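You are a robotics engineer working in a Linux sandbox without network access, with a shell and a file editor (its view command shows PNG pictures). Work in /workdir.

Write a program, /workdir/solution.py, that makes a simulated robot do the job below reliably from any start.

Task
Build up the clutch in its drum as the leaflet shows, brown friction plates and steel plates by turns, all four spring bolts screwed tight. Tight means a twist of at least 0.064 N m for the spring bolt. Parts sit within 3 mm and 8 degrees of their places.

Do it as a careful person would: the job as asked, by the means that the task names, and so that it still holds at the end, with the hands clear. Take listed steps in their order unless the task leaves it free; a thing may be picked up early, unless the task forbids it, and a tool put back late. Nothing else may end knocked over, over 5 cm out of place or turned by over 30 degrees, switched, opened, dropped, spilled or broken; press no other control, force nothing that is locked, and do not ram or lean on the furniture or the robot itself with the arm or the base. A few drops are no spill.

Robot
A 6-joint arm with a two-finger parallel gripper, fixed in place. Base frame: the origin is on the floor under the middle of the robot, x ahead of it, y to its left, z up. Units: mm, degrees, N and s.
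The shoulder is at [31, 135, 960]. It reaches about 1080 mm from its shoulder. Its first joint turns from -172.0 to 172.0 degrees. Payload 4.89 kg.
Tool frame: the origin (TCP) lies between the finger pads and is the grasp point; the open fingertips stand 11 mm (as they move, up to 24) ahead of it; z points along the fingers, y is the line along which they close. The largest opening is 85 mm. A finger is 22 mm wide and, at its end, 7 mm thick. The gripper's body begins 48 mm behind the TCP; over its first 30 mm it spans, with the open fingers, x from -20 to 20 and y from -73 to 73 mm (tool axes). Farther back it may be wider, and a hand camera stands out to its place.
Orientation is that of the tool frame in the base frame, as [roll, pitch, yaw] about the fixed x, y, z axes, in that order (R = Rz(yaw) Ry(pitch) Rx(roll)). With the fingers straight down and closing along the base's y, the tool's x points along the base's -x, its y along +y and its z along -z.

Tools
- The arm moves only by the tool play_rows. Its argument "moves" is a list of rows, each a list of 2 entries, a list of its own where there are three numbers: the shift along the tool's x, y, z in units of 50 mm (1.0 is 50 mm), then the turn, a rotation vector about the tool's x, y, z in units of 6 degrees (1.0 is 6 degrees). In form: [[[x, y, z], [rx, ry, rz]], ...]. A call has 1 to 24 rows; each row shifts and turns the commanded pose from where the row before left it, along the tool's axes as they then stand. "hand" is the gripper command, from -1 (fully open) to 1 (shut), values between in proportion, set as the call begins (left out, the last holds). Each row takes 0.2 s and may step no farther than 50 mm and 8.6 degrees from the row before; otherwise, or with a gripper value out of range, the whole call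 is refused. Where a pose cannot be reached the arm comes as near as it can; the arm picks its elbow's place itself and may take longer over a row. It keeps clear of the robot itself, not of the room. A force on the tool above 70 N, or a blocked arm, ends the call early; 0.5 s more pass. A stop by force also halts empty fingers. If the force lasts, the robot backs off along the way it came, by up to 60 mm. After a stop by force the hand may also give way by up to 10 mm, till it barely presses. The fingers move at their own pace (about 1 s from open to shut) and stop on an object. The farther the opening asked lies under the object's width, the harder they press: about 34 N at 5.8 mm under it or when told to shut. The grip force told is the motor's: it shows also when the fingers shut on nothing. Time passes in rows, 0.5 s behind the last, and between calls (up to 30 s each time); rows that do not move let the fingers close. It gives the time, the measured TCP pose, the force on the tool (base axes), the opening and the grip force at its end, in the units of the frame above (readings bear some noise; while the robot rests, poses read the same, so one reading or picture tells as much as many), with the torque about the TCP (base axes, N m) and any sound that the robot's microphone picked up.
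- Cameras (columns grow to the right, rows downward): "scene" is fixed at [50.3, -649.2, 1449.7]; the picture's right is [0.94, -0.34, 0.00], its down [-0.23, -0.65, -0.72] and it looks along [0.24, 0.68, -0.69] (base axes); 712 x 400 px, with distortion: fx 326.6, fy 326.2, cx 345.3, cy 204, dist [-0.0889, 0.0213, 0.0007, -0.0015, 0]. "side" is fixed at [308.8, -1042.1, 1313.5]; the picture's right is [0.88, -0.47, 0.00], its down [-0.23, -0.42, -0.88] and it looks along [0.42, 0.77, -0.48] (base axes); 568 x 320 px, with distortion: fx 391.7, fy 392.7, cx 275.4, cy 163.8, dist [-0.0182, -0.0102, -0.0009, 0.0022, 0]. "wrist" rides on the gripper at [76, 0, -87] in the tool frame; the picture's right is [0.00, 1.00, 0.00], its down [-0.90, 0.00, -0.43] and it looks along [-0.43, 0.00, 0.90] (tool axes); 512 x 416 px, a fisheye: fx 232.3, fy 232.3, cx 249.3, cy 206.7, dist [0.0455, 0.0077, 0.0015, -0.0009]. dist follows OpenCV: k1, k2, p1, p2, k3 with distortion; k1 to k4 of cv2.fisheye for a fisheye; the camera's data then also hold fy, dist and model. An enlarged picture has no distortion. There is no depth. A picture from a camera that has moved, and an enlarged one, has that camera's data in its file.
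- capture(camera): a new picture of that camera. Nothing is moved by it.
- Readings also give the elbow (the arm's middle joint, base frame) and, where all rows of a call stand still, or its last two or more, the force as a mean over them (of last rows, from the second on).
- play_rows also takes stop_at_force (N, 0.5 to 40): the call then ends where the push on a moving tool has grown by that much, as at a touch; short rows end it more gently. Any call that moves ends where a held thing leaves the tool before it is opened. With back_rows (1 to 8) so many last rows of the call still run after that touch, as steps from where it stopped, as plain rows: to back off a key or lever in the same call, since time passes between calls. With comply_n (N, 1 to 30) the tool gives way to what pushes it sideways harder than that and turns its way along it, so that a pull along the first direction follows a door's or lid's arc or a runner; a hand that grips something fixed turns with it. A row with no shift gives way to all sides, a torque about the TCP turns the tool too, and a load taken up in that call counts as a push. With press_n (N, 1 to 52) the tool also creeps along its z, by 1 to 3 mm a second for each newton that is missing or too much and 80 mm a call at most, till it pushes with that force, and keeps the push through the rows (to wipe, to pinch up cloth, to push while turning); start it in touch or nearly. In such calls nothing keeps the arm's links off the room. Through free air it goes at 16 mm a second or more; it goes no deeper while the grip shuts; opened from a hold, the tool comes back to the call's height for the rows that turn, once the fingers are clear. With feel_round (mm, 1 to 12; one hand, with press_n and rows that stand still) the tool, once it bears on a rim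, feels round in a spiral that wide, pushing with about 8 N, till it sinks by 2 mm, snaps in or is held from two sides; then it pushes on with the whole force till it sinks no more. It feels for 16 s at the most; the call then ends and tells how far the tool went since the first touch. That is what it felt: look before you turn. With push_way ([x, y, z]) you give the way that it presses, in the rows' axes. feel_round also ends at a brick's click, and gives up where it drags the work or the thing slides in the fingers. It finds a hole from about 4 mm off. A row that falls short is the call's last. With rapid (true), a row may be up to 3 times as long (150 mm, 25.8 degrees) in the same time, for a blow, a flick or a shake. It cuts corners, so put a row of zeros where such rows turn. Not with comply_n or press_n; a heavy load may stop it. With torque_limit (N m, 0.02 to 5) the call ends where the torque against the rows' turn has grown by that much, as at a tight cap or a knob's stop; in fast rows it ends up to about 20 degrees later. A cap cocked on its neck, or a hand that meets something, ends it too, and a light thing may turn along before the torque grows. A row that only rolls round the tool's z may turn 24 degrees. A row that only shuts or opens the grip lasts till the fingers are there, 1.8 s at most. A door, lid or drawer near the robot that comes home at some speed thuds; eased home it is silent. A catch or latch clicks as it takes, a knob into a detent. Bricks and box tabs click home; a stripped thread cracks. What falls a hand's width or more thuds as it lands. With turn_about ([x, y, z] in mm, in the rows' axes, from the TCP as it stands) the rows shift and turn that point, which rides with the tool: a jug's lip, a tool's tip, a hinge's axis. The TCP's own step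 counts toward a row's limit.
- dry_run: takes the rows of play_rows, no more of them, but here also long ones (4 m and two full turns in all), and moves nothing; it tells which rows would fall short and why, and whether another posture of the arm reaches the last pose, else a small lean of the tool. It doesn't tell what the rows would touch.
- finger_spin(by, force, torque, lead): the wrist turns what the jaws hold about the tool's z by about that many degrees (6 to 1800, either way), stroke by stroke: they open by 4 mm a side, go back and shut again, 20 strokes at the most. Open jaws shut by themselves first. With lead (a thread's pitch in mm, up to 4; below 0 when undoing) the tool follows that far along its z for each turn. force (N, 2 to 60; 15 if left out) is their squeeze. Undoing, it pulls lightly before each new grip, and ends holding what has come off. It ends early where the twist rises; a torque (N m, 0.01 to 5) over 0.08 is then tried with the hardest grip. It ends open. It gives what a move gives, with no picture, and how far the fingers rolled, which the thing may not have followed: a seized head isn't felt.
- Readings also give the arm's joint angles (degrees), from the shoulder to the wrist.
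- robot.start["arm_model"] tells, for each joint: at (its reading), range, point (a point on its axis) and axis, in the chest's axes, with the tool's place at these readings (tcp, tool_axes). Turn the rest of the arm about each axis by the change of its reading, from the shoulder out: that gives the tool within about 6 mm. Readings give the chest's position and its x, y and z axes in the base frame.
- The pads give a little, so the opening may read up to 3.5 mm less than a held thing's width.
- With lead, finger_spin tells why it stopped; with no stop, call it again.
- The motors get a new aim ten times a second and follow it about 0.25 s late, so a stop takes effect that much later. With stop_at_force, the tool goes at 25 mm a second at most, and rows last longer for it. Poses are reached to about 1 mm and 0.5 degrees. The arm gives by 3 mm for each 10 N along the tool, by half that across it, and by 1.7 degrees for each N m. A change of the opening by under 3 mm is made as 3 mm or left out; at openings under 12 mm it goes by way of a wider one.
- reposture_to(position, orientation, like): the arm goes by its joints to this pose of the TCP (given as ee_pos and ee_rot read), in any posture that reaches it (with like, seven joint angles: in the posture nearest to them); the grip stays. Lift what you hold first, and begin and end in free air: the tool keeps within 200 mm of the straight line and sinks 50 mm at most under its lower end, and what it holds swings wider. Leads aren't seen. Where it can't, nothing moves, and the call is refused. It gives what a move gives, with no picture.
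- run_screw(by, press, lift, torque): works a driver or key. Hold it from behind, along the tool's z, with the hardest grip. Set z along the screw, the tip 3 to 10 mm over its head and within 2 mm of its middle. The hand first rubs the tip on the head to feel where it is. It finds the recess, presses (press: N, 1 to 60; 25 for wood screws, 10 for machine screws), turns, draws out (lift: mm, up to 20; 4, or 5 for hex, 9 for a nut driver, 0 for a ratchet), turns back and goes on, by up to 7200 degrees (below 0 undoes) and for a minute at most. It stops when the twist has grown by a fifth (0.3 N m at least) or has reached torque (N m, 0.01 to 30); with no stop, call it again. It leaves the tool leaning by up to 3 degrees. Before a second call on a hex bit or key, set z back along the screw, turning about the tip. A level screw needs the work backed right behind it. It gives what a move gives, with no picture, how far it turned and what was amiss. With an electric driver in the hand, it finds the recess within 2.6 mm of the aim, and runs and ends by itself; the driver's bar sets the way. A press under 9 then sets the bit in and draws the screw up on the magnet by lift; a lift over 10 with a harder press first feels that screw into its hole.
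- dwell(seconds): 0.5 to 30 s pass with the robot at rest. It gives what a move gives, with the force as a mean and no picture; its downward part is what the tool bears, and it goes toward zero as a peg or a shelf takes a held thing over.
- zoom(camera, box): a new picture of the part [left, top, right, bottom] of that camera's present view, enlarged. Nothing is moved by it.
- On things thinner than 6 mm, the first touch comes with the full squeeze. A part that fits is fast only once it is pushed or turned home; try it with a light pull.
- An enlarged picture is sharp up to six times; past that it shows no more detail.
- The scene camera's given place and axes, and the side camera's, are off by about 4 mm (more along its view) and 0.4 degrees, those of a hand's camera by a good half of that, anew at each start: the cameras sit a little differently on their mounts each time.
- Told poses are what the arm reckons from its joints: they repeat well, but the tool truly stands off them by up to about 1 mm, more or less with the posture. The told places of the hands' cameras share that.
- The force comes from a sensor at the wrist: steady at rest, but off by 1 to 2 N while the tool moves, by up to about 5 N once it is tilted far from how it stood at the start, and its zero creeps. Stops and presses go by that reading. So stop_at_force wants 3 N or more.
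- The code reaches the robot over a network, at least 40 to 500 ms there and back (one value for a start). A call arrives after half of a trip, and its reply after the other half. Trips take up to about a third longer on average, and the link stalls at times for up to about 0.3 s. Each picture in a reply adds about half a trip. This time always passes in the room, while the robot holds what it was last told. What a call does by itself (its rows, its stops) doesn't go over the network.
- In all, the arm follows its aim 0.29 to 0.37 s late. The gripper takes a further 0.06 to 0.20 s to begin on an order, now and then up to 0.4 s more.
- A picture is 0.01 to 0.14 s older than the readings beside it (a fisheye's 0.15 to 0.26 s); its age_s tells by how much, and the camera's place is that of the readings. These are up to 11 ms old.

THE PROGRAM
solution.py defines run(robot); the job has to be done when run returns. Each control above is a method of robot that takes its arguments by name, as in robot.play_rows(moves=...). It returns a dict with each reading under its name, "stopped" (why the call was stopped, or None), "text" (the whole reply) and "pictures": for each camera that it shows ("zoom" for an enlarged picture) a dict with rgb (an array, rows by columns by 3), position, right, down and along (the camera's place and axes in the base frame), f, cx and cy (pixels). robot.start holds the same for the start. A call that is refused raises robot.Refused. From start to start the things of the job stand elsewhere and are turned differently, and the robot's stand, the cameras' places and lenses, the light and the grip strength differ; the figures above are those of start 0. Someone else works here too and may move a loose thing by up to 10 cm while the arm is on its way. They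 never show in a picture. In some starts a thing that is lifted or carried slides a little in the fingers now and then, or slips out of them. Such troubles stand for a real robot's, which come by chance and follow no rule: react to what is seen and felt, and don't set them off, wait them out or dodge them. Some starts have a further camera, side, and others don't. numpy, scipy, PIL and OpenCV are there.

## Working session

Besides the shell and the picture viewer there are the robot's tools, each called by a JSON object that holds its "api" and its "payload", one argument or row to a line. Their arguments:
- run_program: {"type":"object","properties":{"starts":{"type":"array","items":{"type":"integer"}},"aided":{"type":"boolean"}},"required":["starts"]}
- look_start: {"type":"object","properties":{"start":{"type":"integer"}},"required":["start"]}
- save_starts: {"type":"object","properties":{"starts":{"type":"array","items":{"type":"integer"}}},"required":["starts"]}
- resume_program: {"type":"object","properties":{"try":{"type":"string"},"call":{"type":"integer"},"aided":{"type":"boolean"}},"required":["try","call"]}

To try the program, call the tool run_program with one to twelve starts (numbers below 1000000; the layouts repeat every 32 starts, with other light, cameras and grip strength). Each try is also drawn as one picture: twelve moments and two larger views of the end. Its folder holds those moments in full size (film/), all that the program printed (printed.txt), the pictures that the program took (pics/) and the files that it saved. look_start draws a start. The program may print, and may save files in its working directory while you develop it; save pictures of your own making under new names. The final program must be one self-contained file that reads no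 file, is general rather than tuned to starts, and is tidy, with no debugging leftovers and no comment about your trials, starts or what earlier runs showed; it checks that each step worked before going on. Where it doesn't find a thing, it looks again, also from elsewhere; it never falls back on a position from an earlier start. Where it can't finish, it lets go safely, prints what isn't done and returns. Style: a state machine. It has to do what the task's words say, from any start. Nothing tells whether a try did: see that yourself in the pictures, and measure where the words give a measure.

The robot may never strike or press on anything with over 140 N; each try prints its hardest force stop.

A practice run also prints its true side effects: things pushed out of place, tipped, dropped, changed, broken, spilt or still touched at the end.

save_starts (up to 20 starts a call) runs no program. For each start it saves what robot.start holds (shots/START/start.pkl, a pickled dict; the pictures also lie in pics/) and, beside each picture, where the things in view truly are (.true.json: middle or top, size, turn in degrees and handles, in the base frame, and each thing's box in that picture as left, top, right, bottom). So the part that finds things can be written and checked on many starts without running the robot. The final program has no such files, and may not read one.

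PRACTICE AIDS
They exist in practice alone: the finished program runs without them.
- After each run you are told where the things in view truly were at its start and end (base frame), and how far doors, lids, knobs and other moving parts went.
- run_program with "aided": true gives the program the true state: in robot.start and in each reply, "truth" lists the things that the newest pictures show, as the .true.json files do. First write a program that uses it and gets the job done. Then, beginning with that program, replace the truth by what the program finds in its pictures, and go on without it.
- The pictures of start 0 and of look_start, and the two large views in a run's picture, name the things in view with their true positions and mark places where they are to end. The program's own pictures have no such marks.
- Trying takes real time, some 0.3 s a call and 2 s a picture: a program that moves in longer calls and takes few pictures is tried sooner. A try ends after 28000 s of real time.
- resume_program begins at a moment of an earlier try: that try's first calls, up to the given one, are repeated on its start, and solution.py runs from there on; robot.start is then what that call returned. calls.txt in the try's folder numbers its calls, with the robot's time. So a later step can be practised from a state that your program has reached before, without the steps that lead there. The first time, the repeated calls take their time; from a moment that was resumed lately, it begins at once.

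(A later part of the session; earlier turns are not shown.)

{"api": "run_program", "payload": {
  "starts": [32,37,41,44,70,72,106,107,141,142,163,196]
}}

```text
start 32: the program ran to its end; ended at 2011 s after 758 calls; force stops 0; side effects: none; picture: runs/020_start32/film.png
truly, at the start (base frame, mm): bronze thrust washer middle [610.0, -236.0, 758.0], turned -90.0 degrees; clutch hub middle [626.0, -127.0, 765.0], turned -94.0 degrees; brown friction plate middle [692.0, 204.0, 759.0], turned -98.0 degrees; steel plate middle [826.0, -452.0, 758.0], turned -85.0 degrees; brown friction plate middle [669.0, 56.0, 759.0], turned -88.0 degrees; steel plate middle [821.0, -602.0, 758.0], turned -71.0 degrees; brown friction plate middle [850.0, 180.0, 759.0], turned -78.0 degrees; steel plate middle [661.0, -597.0, 758.0], turned -57.0 degrees; brown friction plate middle [828.0, 32.0, 759.0], turned -68.0 degrees; pressure plate middle [792.0, -446.0, 769.0], turned 18.0 degrees; blue clutch spring middle [719.0, -252.0, 760.0], turned 173.0 degrees; blue clutch spring middle [759.0, -274.0, 759.0], turned 72.0 degrees; blue clutch spring middle [813.0, -329.0, 751.0], turned 178.0 degrees; blue clutch spring middle [655.0, -326.0, 760.0], turned -90.0 degrees; spring bolt middle [655.0, -236.0, 765.0], turned -90.0 degrees; spring bolt middle [655.0, -281.0, 765.0], turned -90.0 degrees
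truly, at the end (base frame, mm): bronze thrust washer middle [820.0, -215.0, 781.0], turned -69.0 degrees; clutch hub middle [820.0, -215.0, 807.0], turned -90.0 degrees; brown friction plate middle [820.0, -215.0, 804.0], turned -120.0 degrees; steel plate middle [820.0, -215.0, 801.0], turned -90.0 degrees; brown friction plate middle [820.0, -215.0, 799.0], turned -90.0 degrees; steel plate middle [820.0, -215.0, 790.0], turned -60.0 degrees; brown friction plate middle [820.0, -215.0, 793.0], turned -90.0 degrees; steel plate middle [820.0, -215.0, 796.0], turned -60.0 degrees; brown friction plate middle [820.0, -215.0, 788.0], turned -90.0 degrees; pressure plate middle [820.0, -215.0, 816.0], turned 90.0 degrees; blue clutch spring middle [802.0, -197.0, 821.0], turned 157.0 degrees; blue clutch spring middle [839.0, -234.0, 821.0], turned 140.0 degrees; blue clutch spring middle [801.0, -233.0, 821.0], turned -73.0 degrees; blue clutch spring middle [839.0, -196.0, 821.0], turned -26.0 degrees; spring bolt middle [802.0, -233.0, 839.0], turned -163.0 degrees; spring bolt middle [838.0, -197.0, 839.0], turned -153.0 degrees
Not finished: no bolt was found. Still to be fitted: bolt.

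start 37: the program ran to its end; ended at 1063 s after 500 calls; force stops 0; side effects: none; picture: runs/020_start37/film.png
truly, at the start (base frame, mm): bronze thrust washer middle [710.0, -186.0, 758.0], turned -90.0 degrees; clutch hub middle [752.0, -82.0, 765.0], turned -93.0 degrees; brown friction plate middle [764.0, 239.0, 759.0], turned -95.0 degrees; steel plate middle [968.0, -468.0, 758.0], turned -102.0 degrees; brown friction plate middle [750.0, 90.0, 759.0], turned -85.0 degrees; steel plate middle [918.0, -610.0, 758.0], turned -88.0 degrees; brown friction plate middle [923.0, 225.0, 759.0], turned -75.0 degrees; steel plate middle [767.0, -557.0, 758.0], turned -74.0 degrees; brown friction plate middle [910.0, 75.0, 759.0], turned -65.0 degrees; pressure plate middle [779.0, -507.0, 769.0], turned -12.0 degrees; blue clutch spring middle [800.0, -186.0, 760.0], turned -90.0 degrees; blue clutch spring middle [831.0, -240.0, 760.0], turned 128.0 degrees; blue clutch spring middle [861.0, -294.0, 751.0], turned -71.0 degrees; blue clutch spring middle [755.0, -276.0, 760.0], turned -90.0 degrees; spring bolt middle [755.0, -186.0, 765.0], turned -90.0 degrees; spring bolt middle [755.0, -231.0, 765.0], turned -90.0 degrees
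truly, at the end (base frame, mm): bronze thrust washer middle [920.0, -165.0, 781.0], turned -58.0 degrees; clutch hub middle [920.0, -165.0, 807.0], turned -90.0 degrees; brown friction plate middle [920.0, -165.0, 804.0], turned -120.0 degrees; steel plate middle [920.0, -165.0, 790.0], turned -89.0 degrees; brown friction plate middle [920.0, -165.0, 793.0], turned -90.0 degrees; steel plate middle [921.0, -165.0, 796.0], turned -60.0 degrees; brown friction plate middle [920.0, -165.0, 788.0], turned -90.0 degrees; steel plate middle [921.0, -165.0, 801.0], turned -60.0 degrees; brown friction plate middle [920.0, -165.0, 799.0], turned -90.0 degrees; pressure plate middle [920.0, -165.0, 816.0], turned 1.0 degrees; blue clutch spring middle [901.0, -148.0, 821.0], turned -98.0 degrees; blue clutch spring middle [939.0, -184.0, 821.0], turned 90.0 degrees; blue clutch spring middle [938.0, -147.0, 821.0], turned -7.0 degrees; blue clutch spring middle [901.0, -183.0, 821.0], turned -27.0 degrees; spring bolt middle [939.0, -184.0, 839.0], turned 150.0 degrees; spring bolt middle [902.0, -184.0, 839.0], turned 147.0 degrees
The clutch is built up and its four bolts are tight.

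start 41: the program ran to its end; ended at 1094 s after 526 calls; force stops 0; side effects: none; picture: runs/020_start41/film.png
truly, at the start (base frame, mm): bronze thrust washer middle [560.0, 114.0, 758.0], turned -90.0 degrees; clutch hub middle [592.0, 218.0, 765.0], turned -94.0 degrees; brown friction plate middle [659.0, 553.0, 759.0], turned -89.0 degrees; steel plate middle [799.0, -128.0, 758.0], turned -90.0 degrees; brown friction plate middle [662.0, 403.0, 759.0], turned -79.0 degrees; steel plate middle [781.0, -277.0, 758.0], turned -76.0 degrees; brown friction plate middle [819.0, 557.0, 759.0], turned -69.0 degrees; steel plate middle [623.0, -258.0, 758.0], turned -62.0 degrees; brown friction plate middle [822.0, 407.0, 759.0], turned -59.0 degrees; pressure plate middle [639.0, -161.0, 769.0], turned -11.0 degrees; blue clutch spring middle [666.0, 177.0, 749.0], turned -91.0 degrees; blue clutch spring middle [650.0, 69.0, 760.0], turned -90.0 degrees; blue clutch spring middle [797.0, 28.0, 749.0], turned 9.0 degrees; blue clutch spring middle [605.0, 24.0, 760.0], turned -90.0 degrees; spring bolt middle [605.0, 114.0, 765.0], turned -90.0 degrees; spring bolt middle [605.0, 69.0, 765.0], turned -90.0 degrees
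truly, at the end (base frame, mm): bronze thrust washer middle [770.0, 135.0, 781.0], turned -142.0 degrees; clutch hub middle [770.0, 134.0, 807.0], turned 180.0 degrees; brown friction plate middle [770.0, 135.0, 799.0], turned -90.0 degrees; steel plate middle [770.0, 134.0, 796.0], turned -91.0 degrees; brown friction plate middle [770.0, 135.0, 793.0], turned -90.0 degrees; steel plate middle [770.0, 135.0, 790.0], turned -60.0 degrees; brown friction plate middle [770.0, 135.0, 804.0], turned -90.0 degrees; steel plate middle [770.0, 135.0, 801.0], turned -60.0 degrees; brown friction plate middle [770.0, 135.0, 788.0], turned -60.0 degrees; pressure plate middle [770.0, 135.0, 816.0], turned -1.0 degrees; blue clutch spring middle [788.0, 116.0, 821.0], turned -149.0 degrees; blue clutch spring middle [752.0, 154.0, 821.0], turned -105.0 degrees; blue clutch spring middle [751.0, 117.0, 821.0], turned 117.0 degrees; blue clutch spring middle [788.0, 153.0, 821.0], turned -40.0 degrees; spring bolt middle [788.0, 153.0, 839.0], turned 168.0 degrees; spring bolt middle [752.0, 153.0, 839.0], turned 166.0 degrees
The clutch is built up and its four bolts are tight.

start 44: the program ran to its end; ended at 1401 s after 599 calls; force stops 0; side effects: none; picture: runs/020_start44/film.png
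truly, at the start (base frame, mm): bronze thrust washer middle [610.0, -286.0, 758.0], turned -90.0 degrees; clutch hub middle [648.0, -170.0, 765.0], turned -83.0 degrees; brown friction plate middle [666.0, 146.0, 759.0], turned -85.0 degrees; steel plate middle [854.0, -502.0, 758.0], turned -87.0 degrees; brown friction plate middle [679.0, -4.0, 759.0], turned -75.0 degrees; steel plate middle [845.0, -652.0, 758.0], turned -73.0 degrees; brown friction plate middle [825.0, 160.0, 759.0], turned -65.0 degrees; steel plate middle [685.0, -642.0, 758.0], turned -59.0 degrees; brown friction plate middle [838.0, 10.0, 759.0], turned -55.0 degrees; pressure plate middle [746.0, -521.0, 765.0], turned 163.0 degrees; blue clutch spring middle [718.0, -290.0, 760.0], turned 101.0 degrees; blue clutch spring middle [700.0, -331.0, 760.0], turned -90.0 degrees; blue clutch spring middle [757.0, -366.0, 749.0], turned -178.0 degrees; blue clutch spring middle [655.0, -376.0, 760.0], turned -90.0 degrees; spring bolt middle [645.0, -235.0, 750.0], turned -83.0 degrees; spring bolt middle [655.0, -331.0, 765.0], turned -90.0 degrees
truly, at the end (base frame, mm): bronze thrust washer middle [820.0, -265.0, 781.0], turned -53.0 degrees; clutch hub middle [820.0, -265.0, 807.0], turned -90.0 degrees; brown friction plate middle [820.0, -265.0, 799.0], turned -120.0 degrees; steel plate middle [820.0, -264.0, 790.0], turned -90.0 degrees; brown friction plate middle [820.0, -265.0, 804.0], turned -90.0 degrees; steel plate middle [820.0, -265.0, 801.0], turned -60.0 degrees; brown friction plate middle [820.0, -265.0, 788.0], turned -90.0 degrees; steel plate middle [820.0, -265.0, 796.0], turned -61.0 degrees; brown friction plate middle [820.0, -265.0, 793.0], turned -60.0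 degrees; pressure plate middle [820.0, -265.0, 816.0], turned 180.0 degrees; blue clutch spring middle [801.0, -284.0, 821.0], turned 96.0 degrees; blue clutch spring middle [838.0, -247.0, 821.0], turned -21.0 degrees; blue clutch spring middle [838.0, -283.0, 821.0], turned -65.0 degrees; blue clutch spring middle [801.0, -247.0, 821.0], turned -51.0 degrees; spring bolt middle [838.0, -283.0, 839.0], turned -101.0 degrees; spring bolt middle [801.0, -283.0, 839.0], turned -155.0 degrees
The clutch is built up and its four bolts are tight.

start 70: the program ran to its end; ended at 307 s after 179 calls; force stops 0; side effects: none; picture: runs/020_start70/film.png
truly, at the start (base frame, mm): bronze thrust washer middle [560.0, -236.0, 758.0], turned -90.0 degrees; clutch hub middle [599.0, -141.0, 765.0], turned -89.0 degrees; brown friction plate middle [662.0, 171.0, 759.0], turned -92.0 degrees; steel plate middle [794.0, -456.0, 758.0], turned -81.0 degrees; brown friction plate middle [656.0, 21.0, 759.0], turned -82.0 degrees; steel plate middle [799.0, -606.0, 758.0], turned -67.0 degrees; brown friction plate middle [822.0, 164.0, 759.0], turned -72.0 degrees; steel plate middle [639.0, -611.0, 758.0], turned -53.0 degrees; brown friction plate middle [816.0, 15.0, 759.0], turned -62.0 degrees; pressure plate middle [713.0, -543.0, 769.0], turned 17.0 degrees; blue clutch spring middle [679.0, -249.0, 755.0], turned 75.0 degrees; blue clutch spring middle [650.0, -281.0, 760.0], turned -90.0 degrees; blue clutch spring middle [650.0, -326.0, 760.0], turned -90.0 degrees; blue clutch spring middle [605.0, -326.0, 760.0], turned -90.0 degrees; spring bolt middle [605.0, -236.0, 765.0], turned -90.0 degrees; spring bolt middle [605.0, -281.0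, 765.0], turned -90.0 degrees
truly, at the end (base frame, mm): bronze thrust washer middle [521.0, -288.0, 741.0], turned -68.0 degrees; clutch hub middle [599.0, -141.0, 765.0], turned -89.0 degrees; brown friction plate middle [662.0, 171.0, 759.0], turned -92.0 degrees; steel plate middle [794.0, -456.0, 758.0], turned -81.0 degrees; brown friction plate middle [656.0, 21.0, 759.0], turned -82.0 degrees; steel plate middle [799.0, -606.0, 758.0], turned -67.0 degrees; brown friction plate middle [822.0, 164.0, 759.0], turned -72.0 degrees; steel plate middle [639.0, -611.0, 758.0], turned -53.0 degrees; brown friction plate middle [816.0, 15.0, 759.0], turned -62.0 degrees; pressure plate middle [713.0, -543.0, 769.0], turned 17.0 degrees; blue clutch spring middle [679.0, -249.0, 755.0], turned 75.0 degrees; blue clutch spring middle [650.0, -281.0, 760.0], turned -90.0 degrees; blue clutch spring middle [650.0, -326.0, 760.0], turned -90.0 degrees; blue clutch spring middle [605.0, -326.0, 760.0], turned -90.0 degrees; spring bolt middle [605.0, -236.0, 765.0], turned -90.0 degrees; spring bolt middle [605.0, -281.0, 765.0], turned -90.0 degrees
Not finished: the washer could not be fitted. Still to be fitted: washer, hub, friction plate, steel plate, friction plate, steel plate, friction plate, steel plate, friction plate, pressure plate, spring, spring, spring, spring, bolt, bolt, bolt, bolt.

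start 72: the program ran to its end; ended at 955 s after 487 calls; force stops 0; side effects: none; picture: runs/020_start72/film.png
truly, at the start (base frame, mm): bronze thrust washer middle [660.0, -236.0, 758.0], turned -90.0 degrees; clutch hub middle [690.0, -130.0, 765.0], turned -95.0 degrees; brown friction plate middle [781.0, 222.0, 759.0], turned -101.0 degrees; steel plate middle [922.0, -497.0, 758.0], turned -97.0 degrees; brown friction plate middle [752.0, 75.0, 759.0], turned -91.0 degrees; steel plate middle [885.0, -642.0, 758.0], turned -83.0 degrees; brown friction plate middle [938.0, 191.0, 759.0], turned -81.0 degrees; steel plate middle [730.0, -603.0, 758.0], turned -69.0 degrees; brown friction plate middle [910.0, 44.0, 759.0], turned -71.0 degrees; pressure plate middle [729.0, -503.0, 769.0], turned 114.0 degrees; blue clutch spring middle [788.0, -186.0, 759.0], turned 54.0 degrees; blue clutch spring middle [801.0, -280.0, 759.0], turned -174.0 degrees; blue clutch spring middle [794.0, -336.0, 749.0], turned -90.0 degrees; blue clutch spring middle [705.0, -326.0, 760.0], turned -90.0 degrees; spring bolt middle [705.0, -236.0, 765.0], turned -90.0 degrees; spring bolt middle [705.0, -281.0, 765.0], turned -90.0 degrees
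truly, at the end (base frame, mm): bronze thrust washer middle [870.0, -215.0, 781.0], turned -59.0 degrees; clutch hub middle [870.0, -215.0, 807.0], turned -90.0 degrees; brown friction plate middle [870.0, -215.0, 799.0], turned -120.0 degrees; steel plate middle [870.0, -215.0, 790.0], turned -90.0 degrees; brown friction plate middle [870.0, -215.0, 804.0], turned -120.0 degrees; steel plate middle [870.0, -215.0, 796.0], turned -60.0 degrees; brown friction plate middle [870.0, -215.0, 793.0], turned -90.0 degrees; steel plate middle [870.0, -215.0, 801.0], turned -60.0 degrees; brown friction plate middle [870.0, -215.0, 788.0], turned -90.0 degrees; pressure plate middle [870.0, -215.0, 816.0], turned 90.0 degrees; blue clutch spring middle [888.0, -234.0, 821.0], turned -172.0 degrees; blue clutch spring middle [852.0, -233.0, 821.0], turned -162.0 degrees; blue clutch spring middle [889.0, -197.0, 821.0], turned 13.0 degrees; blue clutch spring middle [852.0, -196.0, 821.0], turned -94.0 degrees; spring bolt middle [889.0, -196.0, 839.0], turned -147.0 degrees; spring bolt middle [889.0, -233.0, 839.0], turned -148.0 degrees
The clutch is built up and its four bolts are tight.

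start 106: the program ran to its end; ended at 1128 s after 514 calls; force stops 0; side effects: none; picture: runs/020_start106/film.png
truly, at the start (base frame, mm): bronze thrust washer middle [710.0, -186.0, 758.0], turned -90.0 degrees; clutch hub middle [747.0, -85.0, 765.0], turned -89.0 degrees; brown friction plate middle [748.0, 221.0, 759.0], turned -84.0 degrees; steel plate middle [930.0, -385.0, 758.0], turned -83.0 degrees; brown friction plate middle [765.0, 72.0, 759.0], turned -74.0 degrees; steel plate middle [930.0, -535.0, 758.0], turned -69.0 degrees; brown friction plate middle [907.0, 238.0, 759.0], turned -64.0 degrees; steel plate middle [770.0, -535.0, 758.0], turned -55.0 degrees; brown friction plate middle [924.0, 89.0, 759.0], turned -54.0 degrees; pressure plate middle [823.0, -401.0, 768.0], turned -122.0 degrees; blue clutch spring middle [818.0, -122.0, 749.0], turned 90.0 degrees; blue clutch spring middle [800.0, -231.0, 760.0], turned -90.0 degrees; blue clutch spring middle [849.0, -278.0, 751.0], turned 45.0 degrees; blue clutch spring middle [779.0, -282.0, 760.0], turned 44.0 degrees; spring bolt middle [755.0, -186.0, 765.0], turned -90.0 degrees; spring bolt middle [755.0, -231.0, 765.0], turned -90.0 degrees
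truly, at the end (base frame, mm): bronze thrust washer middle [919.0, -165.0, 781.0], turned -160.0 degrees; clutch hub middle [920.0, -165.0, 807.0], turned -90.0 degrees; brown friction plate middle [920.0, -165.0, 793.0], turned -120.0 degrees; steel plate middle [920.0, -165.0, 801.0], turned -90.0 degrees; brown friction plate middle [920.0, -165.0, 804.0], turned -90.0 degrees; steel plate middle [920.0, -165.0, 796.0], turned -60.0 degrees; brown friction plate middle [920.0, -165.0, 788.0], turned -90.0 degrees; steel plate middle [920.0, -165.0, 790.0], turned -60.0 degrees; brown friction plate middle [920.0, -165.0, 799.0], turned -60.0 degrees; pressure plate middle [919.0, -165.0, 816.0], turned -89.0 degrees; blue clutch spring middle [938.0, -184.0, 821.0], turned 169.0 degrees; blue clutch spring middle [938.0, -147.0, 821.0], turned -36.0 degrees; blue clutch spring middle [901.0, -148.0, 821.0], turned 37.0 degrees; blue clutch spring middle [902.0, -184.0, 821.0], turned 94.0 degrees; spring bolt middle [901.0, -184.0, 839.0], turned 153.0 degrees; spring bolt middle [938.0, -184.0, 839.0], turned 153.0 degrees
The clutch is built up and its four bolts are tight.

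start 107: the program ran to its end; ended at 1465 s after 630 calls; force stops 0; side effects: none; picture: runs/020_start107/film.png
truly, at the start (base frame, mm): bronze thrust washer middle [710.0, -186.0, 758.0], turned -90.0 degrees; clutch hub middle [730.0, -71.0, 765.0], turned -86.0 degrees; brown friction plate middle [752.0, 244.0, 759.0], turned -85.0 degrees; steel plate middle [960.0, -442.0, 758.0], turned -91.0 degrees; brown friction plate middle [764.0, 94.0, 759.0], turned -75.0 degrees; steel plate middle [939.0, -591.0, 758.0], turned -77.0 degrees; brown friction plate middle [911.0, 257.0, 759.0], turned -65.0 degrees; steel plate middle [781.0, -569.0, 758.0], turned -63.0 degrees; brown friction plate middle [924.0, 108.0, 759.0], turned -55.0 degrees; pressure plate middle [916.0, -444.0, 769.0], turned -110.0 degrees; blue clutch spring middle [800.0, -186.0, 760.0], turned -90.0 degrees; blue clutch spring middle [869.0, -241.0, 759.0], turned 152.0 degrees; blue clutch spring middle [800.0, -276.0, 760.0], turned -90.0 degrees; blue clutch spring middle [755.0, -276.0, 760.0], turned -90.0 degrees; spring bolt middle [755.0, -186.0, 765.0], turned -90.0 degrees; spring bolt middle [755.0, -231.0, 765.0], turned -90.0 degrees
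truly, at the end (base frame, mm): bronze thrust washer middle [920.0, -165.0, 781.0], turned -42.0 degrees; clutch hub middle [920.0, -165.0, 807.0], turned -90.0 degrees; brown friction plate middle [920.0, -165.0, 804.0], turned -120.0 degrees; steel plate middle [920.0, -165.0, 796.0], turned -91.0 degrees; brown friction plate middle [920.0, -165.0, 799.0], turned -90.0 degrees; steel plate middle [920.0, -165.0, 801.0], turned 29.0 degrees; brown friction plate middle [920.0, -165.0, 793.0], turned -90.0 degrees; steel plate middle [920.0, -166.0, 790.0], turned -60.0 degrees; brown friction plate middle [920.0, -165.0, 788.0], turned -60.0 degrees; pressure plate middle [920.0, -166.0, 816.0], turned -1.0 degrees; blue clutch spring middle [939.0, -148.0, 821.0], turned -39.0 degrees; blue clutch spring middle [938.0, -184.0, 821.0], turned 81.0 degrees; blue clutch spring middle [902.0, -148.0, 821.0], turned -90.0 degrees; blue clutch spring middle [902.0, -183.0, 821.0], turned -18.0 degrees; spring bolt middle [938.0, -184.0, 839.0], turned 147.0 degrees; spring bolt middle [901.0, -184.0, 839.0], turned 147.0 degrees
The clutch is built up and its four bolts are tight.

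start 141: the program ran to its end; ended at 1047 s after 526 calls; force stops 0; side effects: none; picture: runs/020_start141/film.png
truly, at the start (base frame, mm): bronze thrust washer middle [710.0, -136.0, 758.0], turned -90.0 degrees; clutch hub middle [729.0, -34.0, 765.0], turned -96.0 degrees; brown friction plate middle [741.0, 277.0, 759.0], turned -87.0 degrees; steel plate middle [916.0, -349.0, 758.0], turned -73.0 degrees; brown friction plate middle [748.0, 127.0, 759.0], turned -77.0 degrees; steel plate middle [942.0, -497.0, 758.0], turned -59.0 degrees; brown friction plate middle [901.0, 284.0, 759.0], turned -67.0 degrees; steel plate middle [784.0, -524.0, 758.0], turned -45.0 degrees; brown friction plate middle [907.0, 134.0, 759.0], turned -57.0 degrees; pressure plate middle [898.0, -375.0, 769.0], turned 50.0 degrees; blue clutch spring middle [862.0, -51.0, 759.0], turned -47.0 degrees; blue clutch spring middle [797.0, -157.0, 760.0], turned -123.0 degrees; blue clutch spring middle [955.0, -221.0, 751.0], turned -117.0 degrees; blue clutch spring middle [755.0, -226.0, 760.0], turned -90.0 degrees; spring bolt middle [755.0, -136.0, 765.0], turned -90.0 degrees; spring bolt middle [755.0, -181.0, 765.0], turned -90.0 degrees
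truly, at the end (base frame, mm): bronze thrust washer middle [920.0, -115.0, 781.0], turned -59.0 degrees; clutch hub middle [920.0, -115.0, 807.0], turned -90.0 degrees; brown friction plate middle [920.0, -115.0, 788.0], turned -120.0 degrees; steel plate middle [921.0, -115.0, 801.0], turned -90.0 degrees; brown friction plate middle [920.0, -115.0, 793.0], turned -90.0 degrees; steel plate middle [921.0, -115.0, 796.0], turned -60.0 degrees; brown friction plate middle [920.0, -115.0, 804.0], turned -90.0 degrees; steel plate middle [920.0, -114.0, 790.0], turned -60.0 degrees; brown friction plate middle [920.0, -115.0, 799.0], turned -90.0 degrees; pressure plate middle [922.0, -115.0, 816.0], turned 0.0 degrees; blue clutch spring middle [938.0, -97.0, 821.0], turned -143.0 degrees; blue clutch spring middle [938.0, -133.0, 821.0], turned -88.0 degrees; blue clutch spring middle [902.0, -134.0, 821.0], turned -136.0 degrees; blue clutch spring middle [902.0, -96.0, 821.0], turned -99.0 degrees; spring bolt middle [939.0, -96.0, 839.0], turned 154.0 degrees; spring bolt middle [902.0, -96.0, 839.0], turned 153.0 degrees
The clutch is built up and its four bolts are tight.

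start 142: the program ran to its end; ended at 1015 s after 509 calls; force stops 0; side effects: none; picture: runs/020_start142/film.png
truly, at the start (base frame, mm): bronze thrust washer middle [554.0, -287.0, 758.0], turned -93.0 degrees; clutch hub middle [591.0, -167.0, 765.0], turned -89.0 degrees; brown friction plate middle [637.0, 153.0, 759.0], turned -96.0 degrees; steel plate middle [774.0, -522.0, 758.0], turned -86.0 degrees; brown friction plate middle [621.0, 3.0, 759.0], turned -86.0 degrees; steel plate middle [766.0, -672.0, 758.0], turned -72.0 degrees; brown friction plate middle [796.0, 135.0, 759.0], turned -76.0 degrees; steel plate middle [607.0, -663.0, 758.0], turned -58.0 degrees; brown friction plate middle [780.0, -14.0, 759.0], turned -66.0 degrees; pressure plate middle [650.0, -604.0, 769.0], turned 100.0 degrees; blue clutch spring middle [643.0, -291.0, 760.0], turned -93.0 degrees; blue clutch spring middle [631.0, -362.0, 760.0], turned -59.0 degrees; blue clutch spring middle [759.0, -391.0, 751.0], turned 16.0 degrees; blue clutch spring middle [594.0, -379.0, 760.0], turned -93.0 degrees; spring bolt middle [598.0, -289.0, 765.0], turned -93.0 degrees; spring bolt middle [596.0, -334.0, 765.0], turned -93.0 degrees
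truly, at the end (base frame, mm): bronze thrust washer middle [770.0, -265.0, 781.0], turned -59.0 degrees; clutch hub middle [770.0, -265.0, 807.0], turned -180.0 degrees; brown friction plate middle [770.0, -265.0, 799.0], turned -120.0 degrees; steel plate middle [770.0, -266.0, 790.0], turned -90.0 degrees; brown friction plate middle [770.0, -265.0, 804.0], turned -90.0 degrees; steel plate middle [770.0, -266.0, 796.0], turned -60.0 degrees; brown friction plate middle [770.0, -265.0, 793.0], turned -120.0 degrees; steel plate middle [769.0, -265.0, 801.0], turned -60.0 degrees; brown friction plate middle [770.0, -265.0, 788.0], turned -60.0 degrees; pressure plate middle [769.0, -266.0, 816.0], turned 90.0 degrees; blue clutch spring middle [788.0, -247.0, 821.0], turned -29.0 degrees; blue clutch spring middle [751.0, -247.0, 821.0], turned -27.0 degrees; blue clutch spring middle [788.0, -283.0, 821.0], turned 24.0 degrees; blue clutch spring middle [752.0, -284.0, 821.0], turned -16.0 degrees; spring bolt middle [751.0, -284.0, 839.0], turned -160.0 degrees; spring bolt middle [751.0, -247.0, 839.0], turned -161.0 degrees
The clutch is built up and its four bolts are tight.

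start 163: the program ran to its end; ended at 1917 s after 779 calls; force stops 0; side effects: none; picture: runs/020_start163/film.png
truly, at the start (base frame, mm): bronze thrust washer middle [656.0, -89.0, 758.0], turned -89.0 degrees; clutch hub middle [700.0, 13.0, 765.0], turned -90.0 degrees; brown friction plate middle [743.0, 357.0, 759.0], turned -93.0 degrees; steel plate middle [861.0, -306.0, 758.0], turned -76.0 degrees; brown friction plate middle [735.0, 207.0, 759.0], turned -83.0 degrees; steel plate middle [879.0, -455.0, 758.0], turned -62.0 degrees; brown friction plate middle [903.0, 349.0, 759.0], turned -73.0 degrees; steel plate middle [720.0, -474.0, 758.0], turned -48.0 degrees; brown friction plate middle [895.0, 199.0, 759.0], turned -63.0 degrees; pressure plate middle [790.0, -333.0, 767.0], turned -154.0 degrees; blue clutch spring middle [769.0, -4.0, 749.0], turned 87.0 degrees; blue clutch spring middle [747.0, -132.0, 760.0], turned -89.0 degrees; blue clutch spring middle [866.0, -182.0, 751.0], turned 119.0 degrees; blue clutch spring middle [661.0, -156.0, 760.0], turned -54.0 degrees; spring bolt middle [728.0, -73.0, 761.0], turned -169.0 degrees; spring bolt middle [702.0, -133.0, 765.0], turned -89.0 degrees
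truly, at the end (base frame, mm): bronze thrust washer middle [870.0, -65.0, 781.0], turned -48.0 degrees; clutch hub middle [870.0, -66.0, 807.0], turned -90.0 degrees; brown friction plate middle [870.0, -65.0, 804.0], turned -120.0 degrees; steel plate middle [870.0, -65.0, 801.0], turned -90.0 degrees; brown friction plate middle [870.0, -66.0, 793.0], turned -90.0 degrees; steel plate middle [870.0, -65.0, 790.0], turned -60.0 degrees; brown friction plate middle [870.0, -65.0, 799.0], turned -90.0 degrees; steel plate middle [870.0, -65.0, 796.0], turned -60.0 degrees; brown friction plate middle [870.0, -66.0, 788.0], turned -90.0 degrees; pressure plate middle [871.0, -66.0, 816.0], turned -91.0 degrees; blue clutch spring middle [889.0, -84.0, 821.0], turned 24.0 degrees; blue clutch spring middle [852.0, -47.0, 821.0], turned -96.0 degrees; blue clutch spring middle [889.0, -47.0, 821.0], turned -162.0 degrees; blue clutch spring middle [852.0, -83.0, 821.0], turned 63.0 degrees; spring bolt middle [700.0, 4.0, 752.0], turned 27.0 degrees; spring bolt middle [852.0, -47.0, 839.0], turned 157.0 degrees
Not finished: the bolt could not be fitted. Still to be fitted: bolt.

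start 196: the program ran to its end; ended at 404 s after 174 calls; force stops 1, the hardest at 70 N; side effects: none; picture: runs/020_start196/film.png
truly, at the start (base frame, mm): bronze thrust washer middle [547.0, -245.0, 758.0], turned -135.0 degrees; clutch hub middle [656.0, -204.0, 765.0], turned -134.0 degrees; brown friction plate middle [895.0, -1.0, 759.0], turned -138.0 degrees; steel plate middle [541.0, -583.0, 758.0], turned -133.0 degrees; brown friction plate middle [784.0, -101.0, 759.0], turned -128.0 degrees; steel plate middle [425.0, -678.0, 758.0], turned -119.0 degrees; brown friction plate middle [1002.0, -120.0, 759.0], turned -118.0 degrees; steel plate middle [323.0, -555.0, 758.0], turned -105.0 degrees; brown friction plate middle [891.0, -220.0, 759.0], turned -108.0 degrees; pressure plate middle [405.0, -474.0, 767.0], turned 1.0 degrees; blue clutch spring middle [611.0, -308.0, 760.0], turned -135.0 degrees; blue clutch spring middle [618.0, -383.0, 759.0], turned -177.0 degrees; blue clutch spring middle [666.0, -449.0, 759.0], turned -29.0 degrees; blue clutch spring middle [516.0, -340.0, 760.0], turned -135.0 degrees; spring bolt middle [579.0, -276.0, 765.0], turned -135.0 degrees; spring bolt middle [547.0, -308.0, 765.0], turned -135.0 degrees
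truly, at the end (base frame, mm): 
Not finished: the washer could not be fitted. Still to be fitted: washer, hub, friction plate, steel plate, friction plate, steel plate, friction plate, steel plate, friction plate, pressure plate, spring, spring, spring, spring, bolt, bolt, bolt, bolt.
```

```bash
cd /workdir; ls; ls src dev; wc -l src/*; ls runs | tail -30
```

```text
dev
pics
runs
shots
solution.py
src
start0
dev:
__pycache__
build.sh
chk.py
ef.py
geo.py
lg.sh
lib.py
m0.npy
m1.py
m2.py
m3.py
m4.py
m5.py
main.py
odd.py
off.py
rb.py
replay.py
resume.py
sub.py
t_dev.py
t_exp.py
t_quick.py
t_res.py
t_surv.py
t_survey.py
t_tmp.py
tile.py

src:
a_geometry.py
b_shapes.py
c_arm.py
d_vision.py
e_bench.py
f_grips.py
g_job.py
  122 src/a_geometry.py
  254 src/b_shapes.py
  151 src/c_arm.py
  320 src/d_vision.py
  138 src/e_bench.py
  156 src/f_grips.py
  616 src/g_job.py
 1757 total
014_start2
014_start4
014_start5
014_start9
015_start12
016_start106
016_start32
016_start34
016_start37
016_start41
016_start44
016_start47
016_start70
016_start71
016_start72
017_start32
018_start37
019_start70
020_start106
020_start107
020_start141
020_start142
020_start163
020_start196
020_start32
020_start37
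020_start41
020_start44
020_start70
020_start72
```

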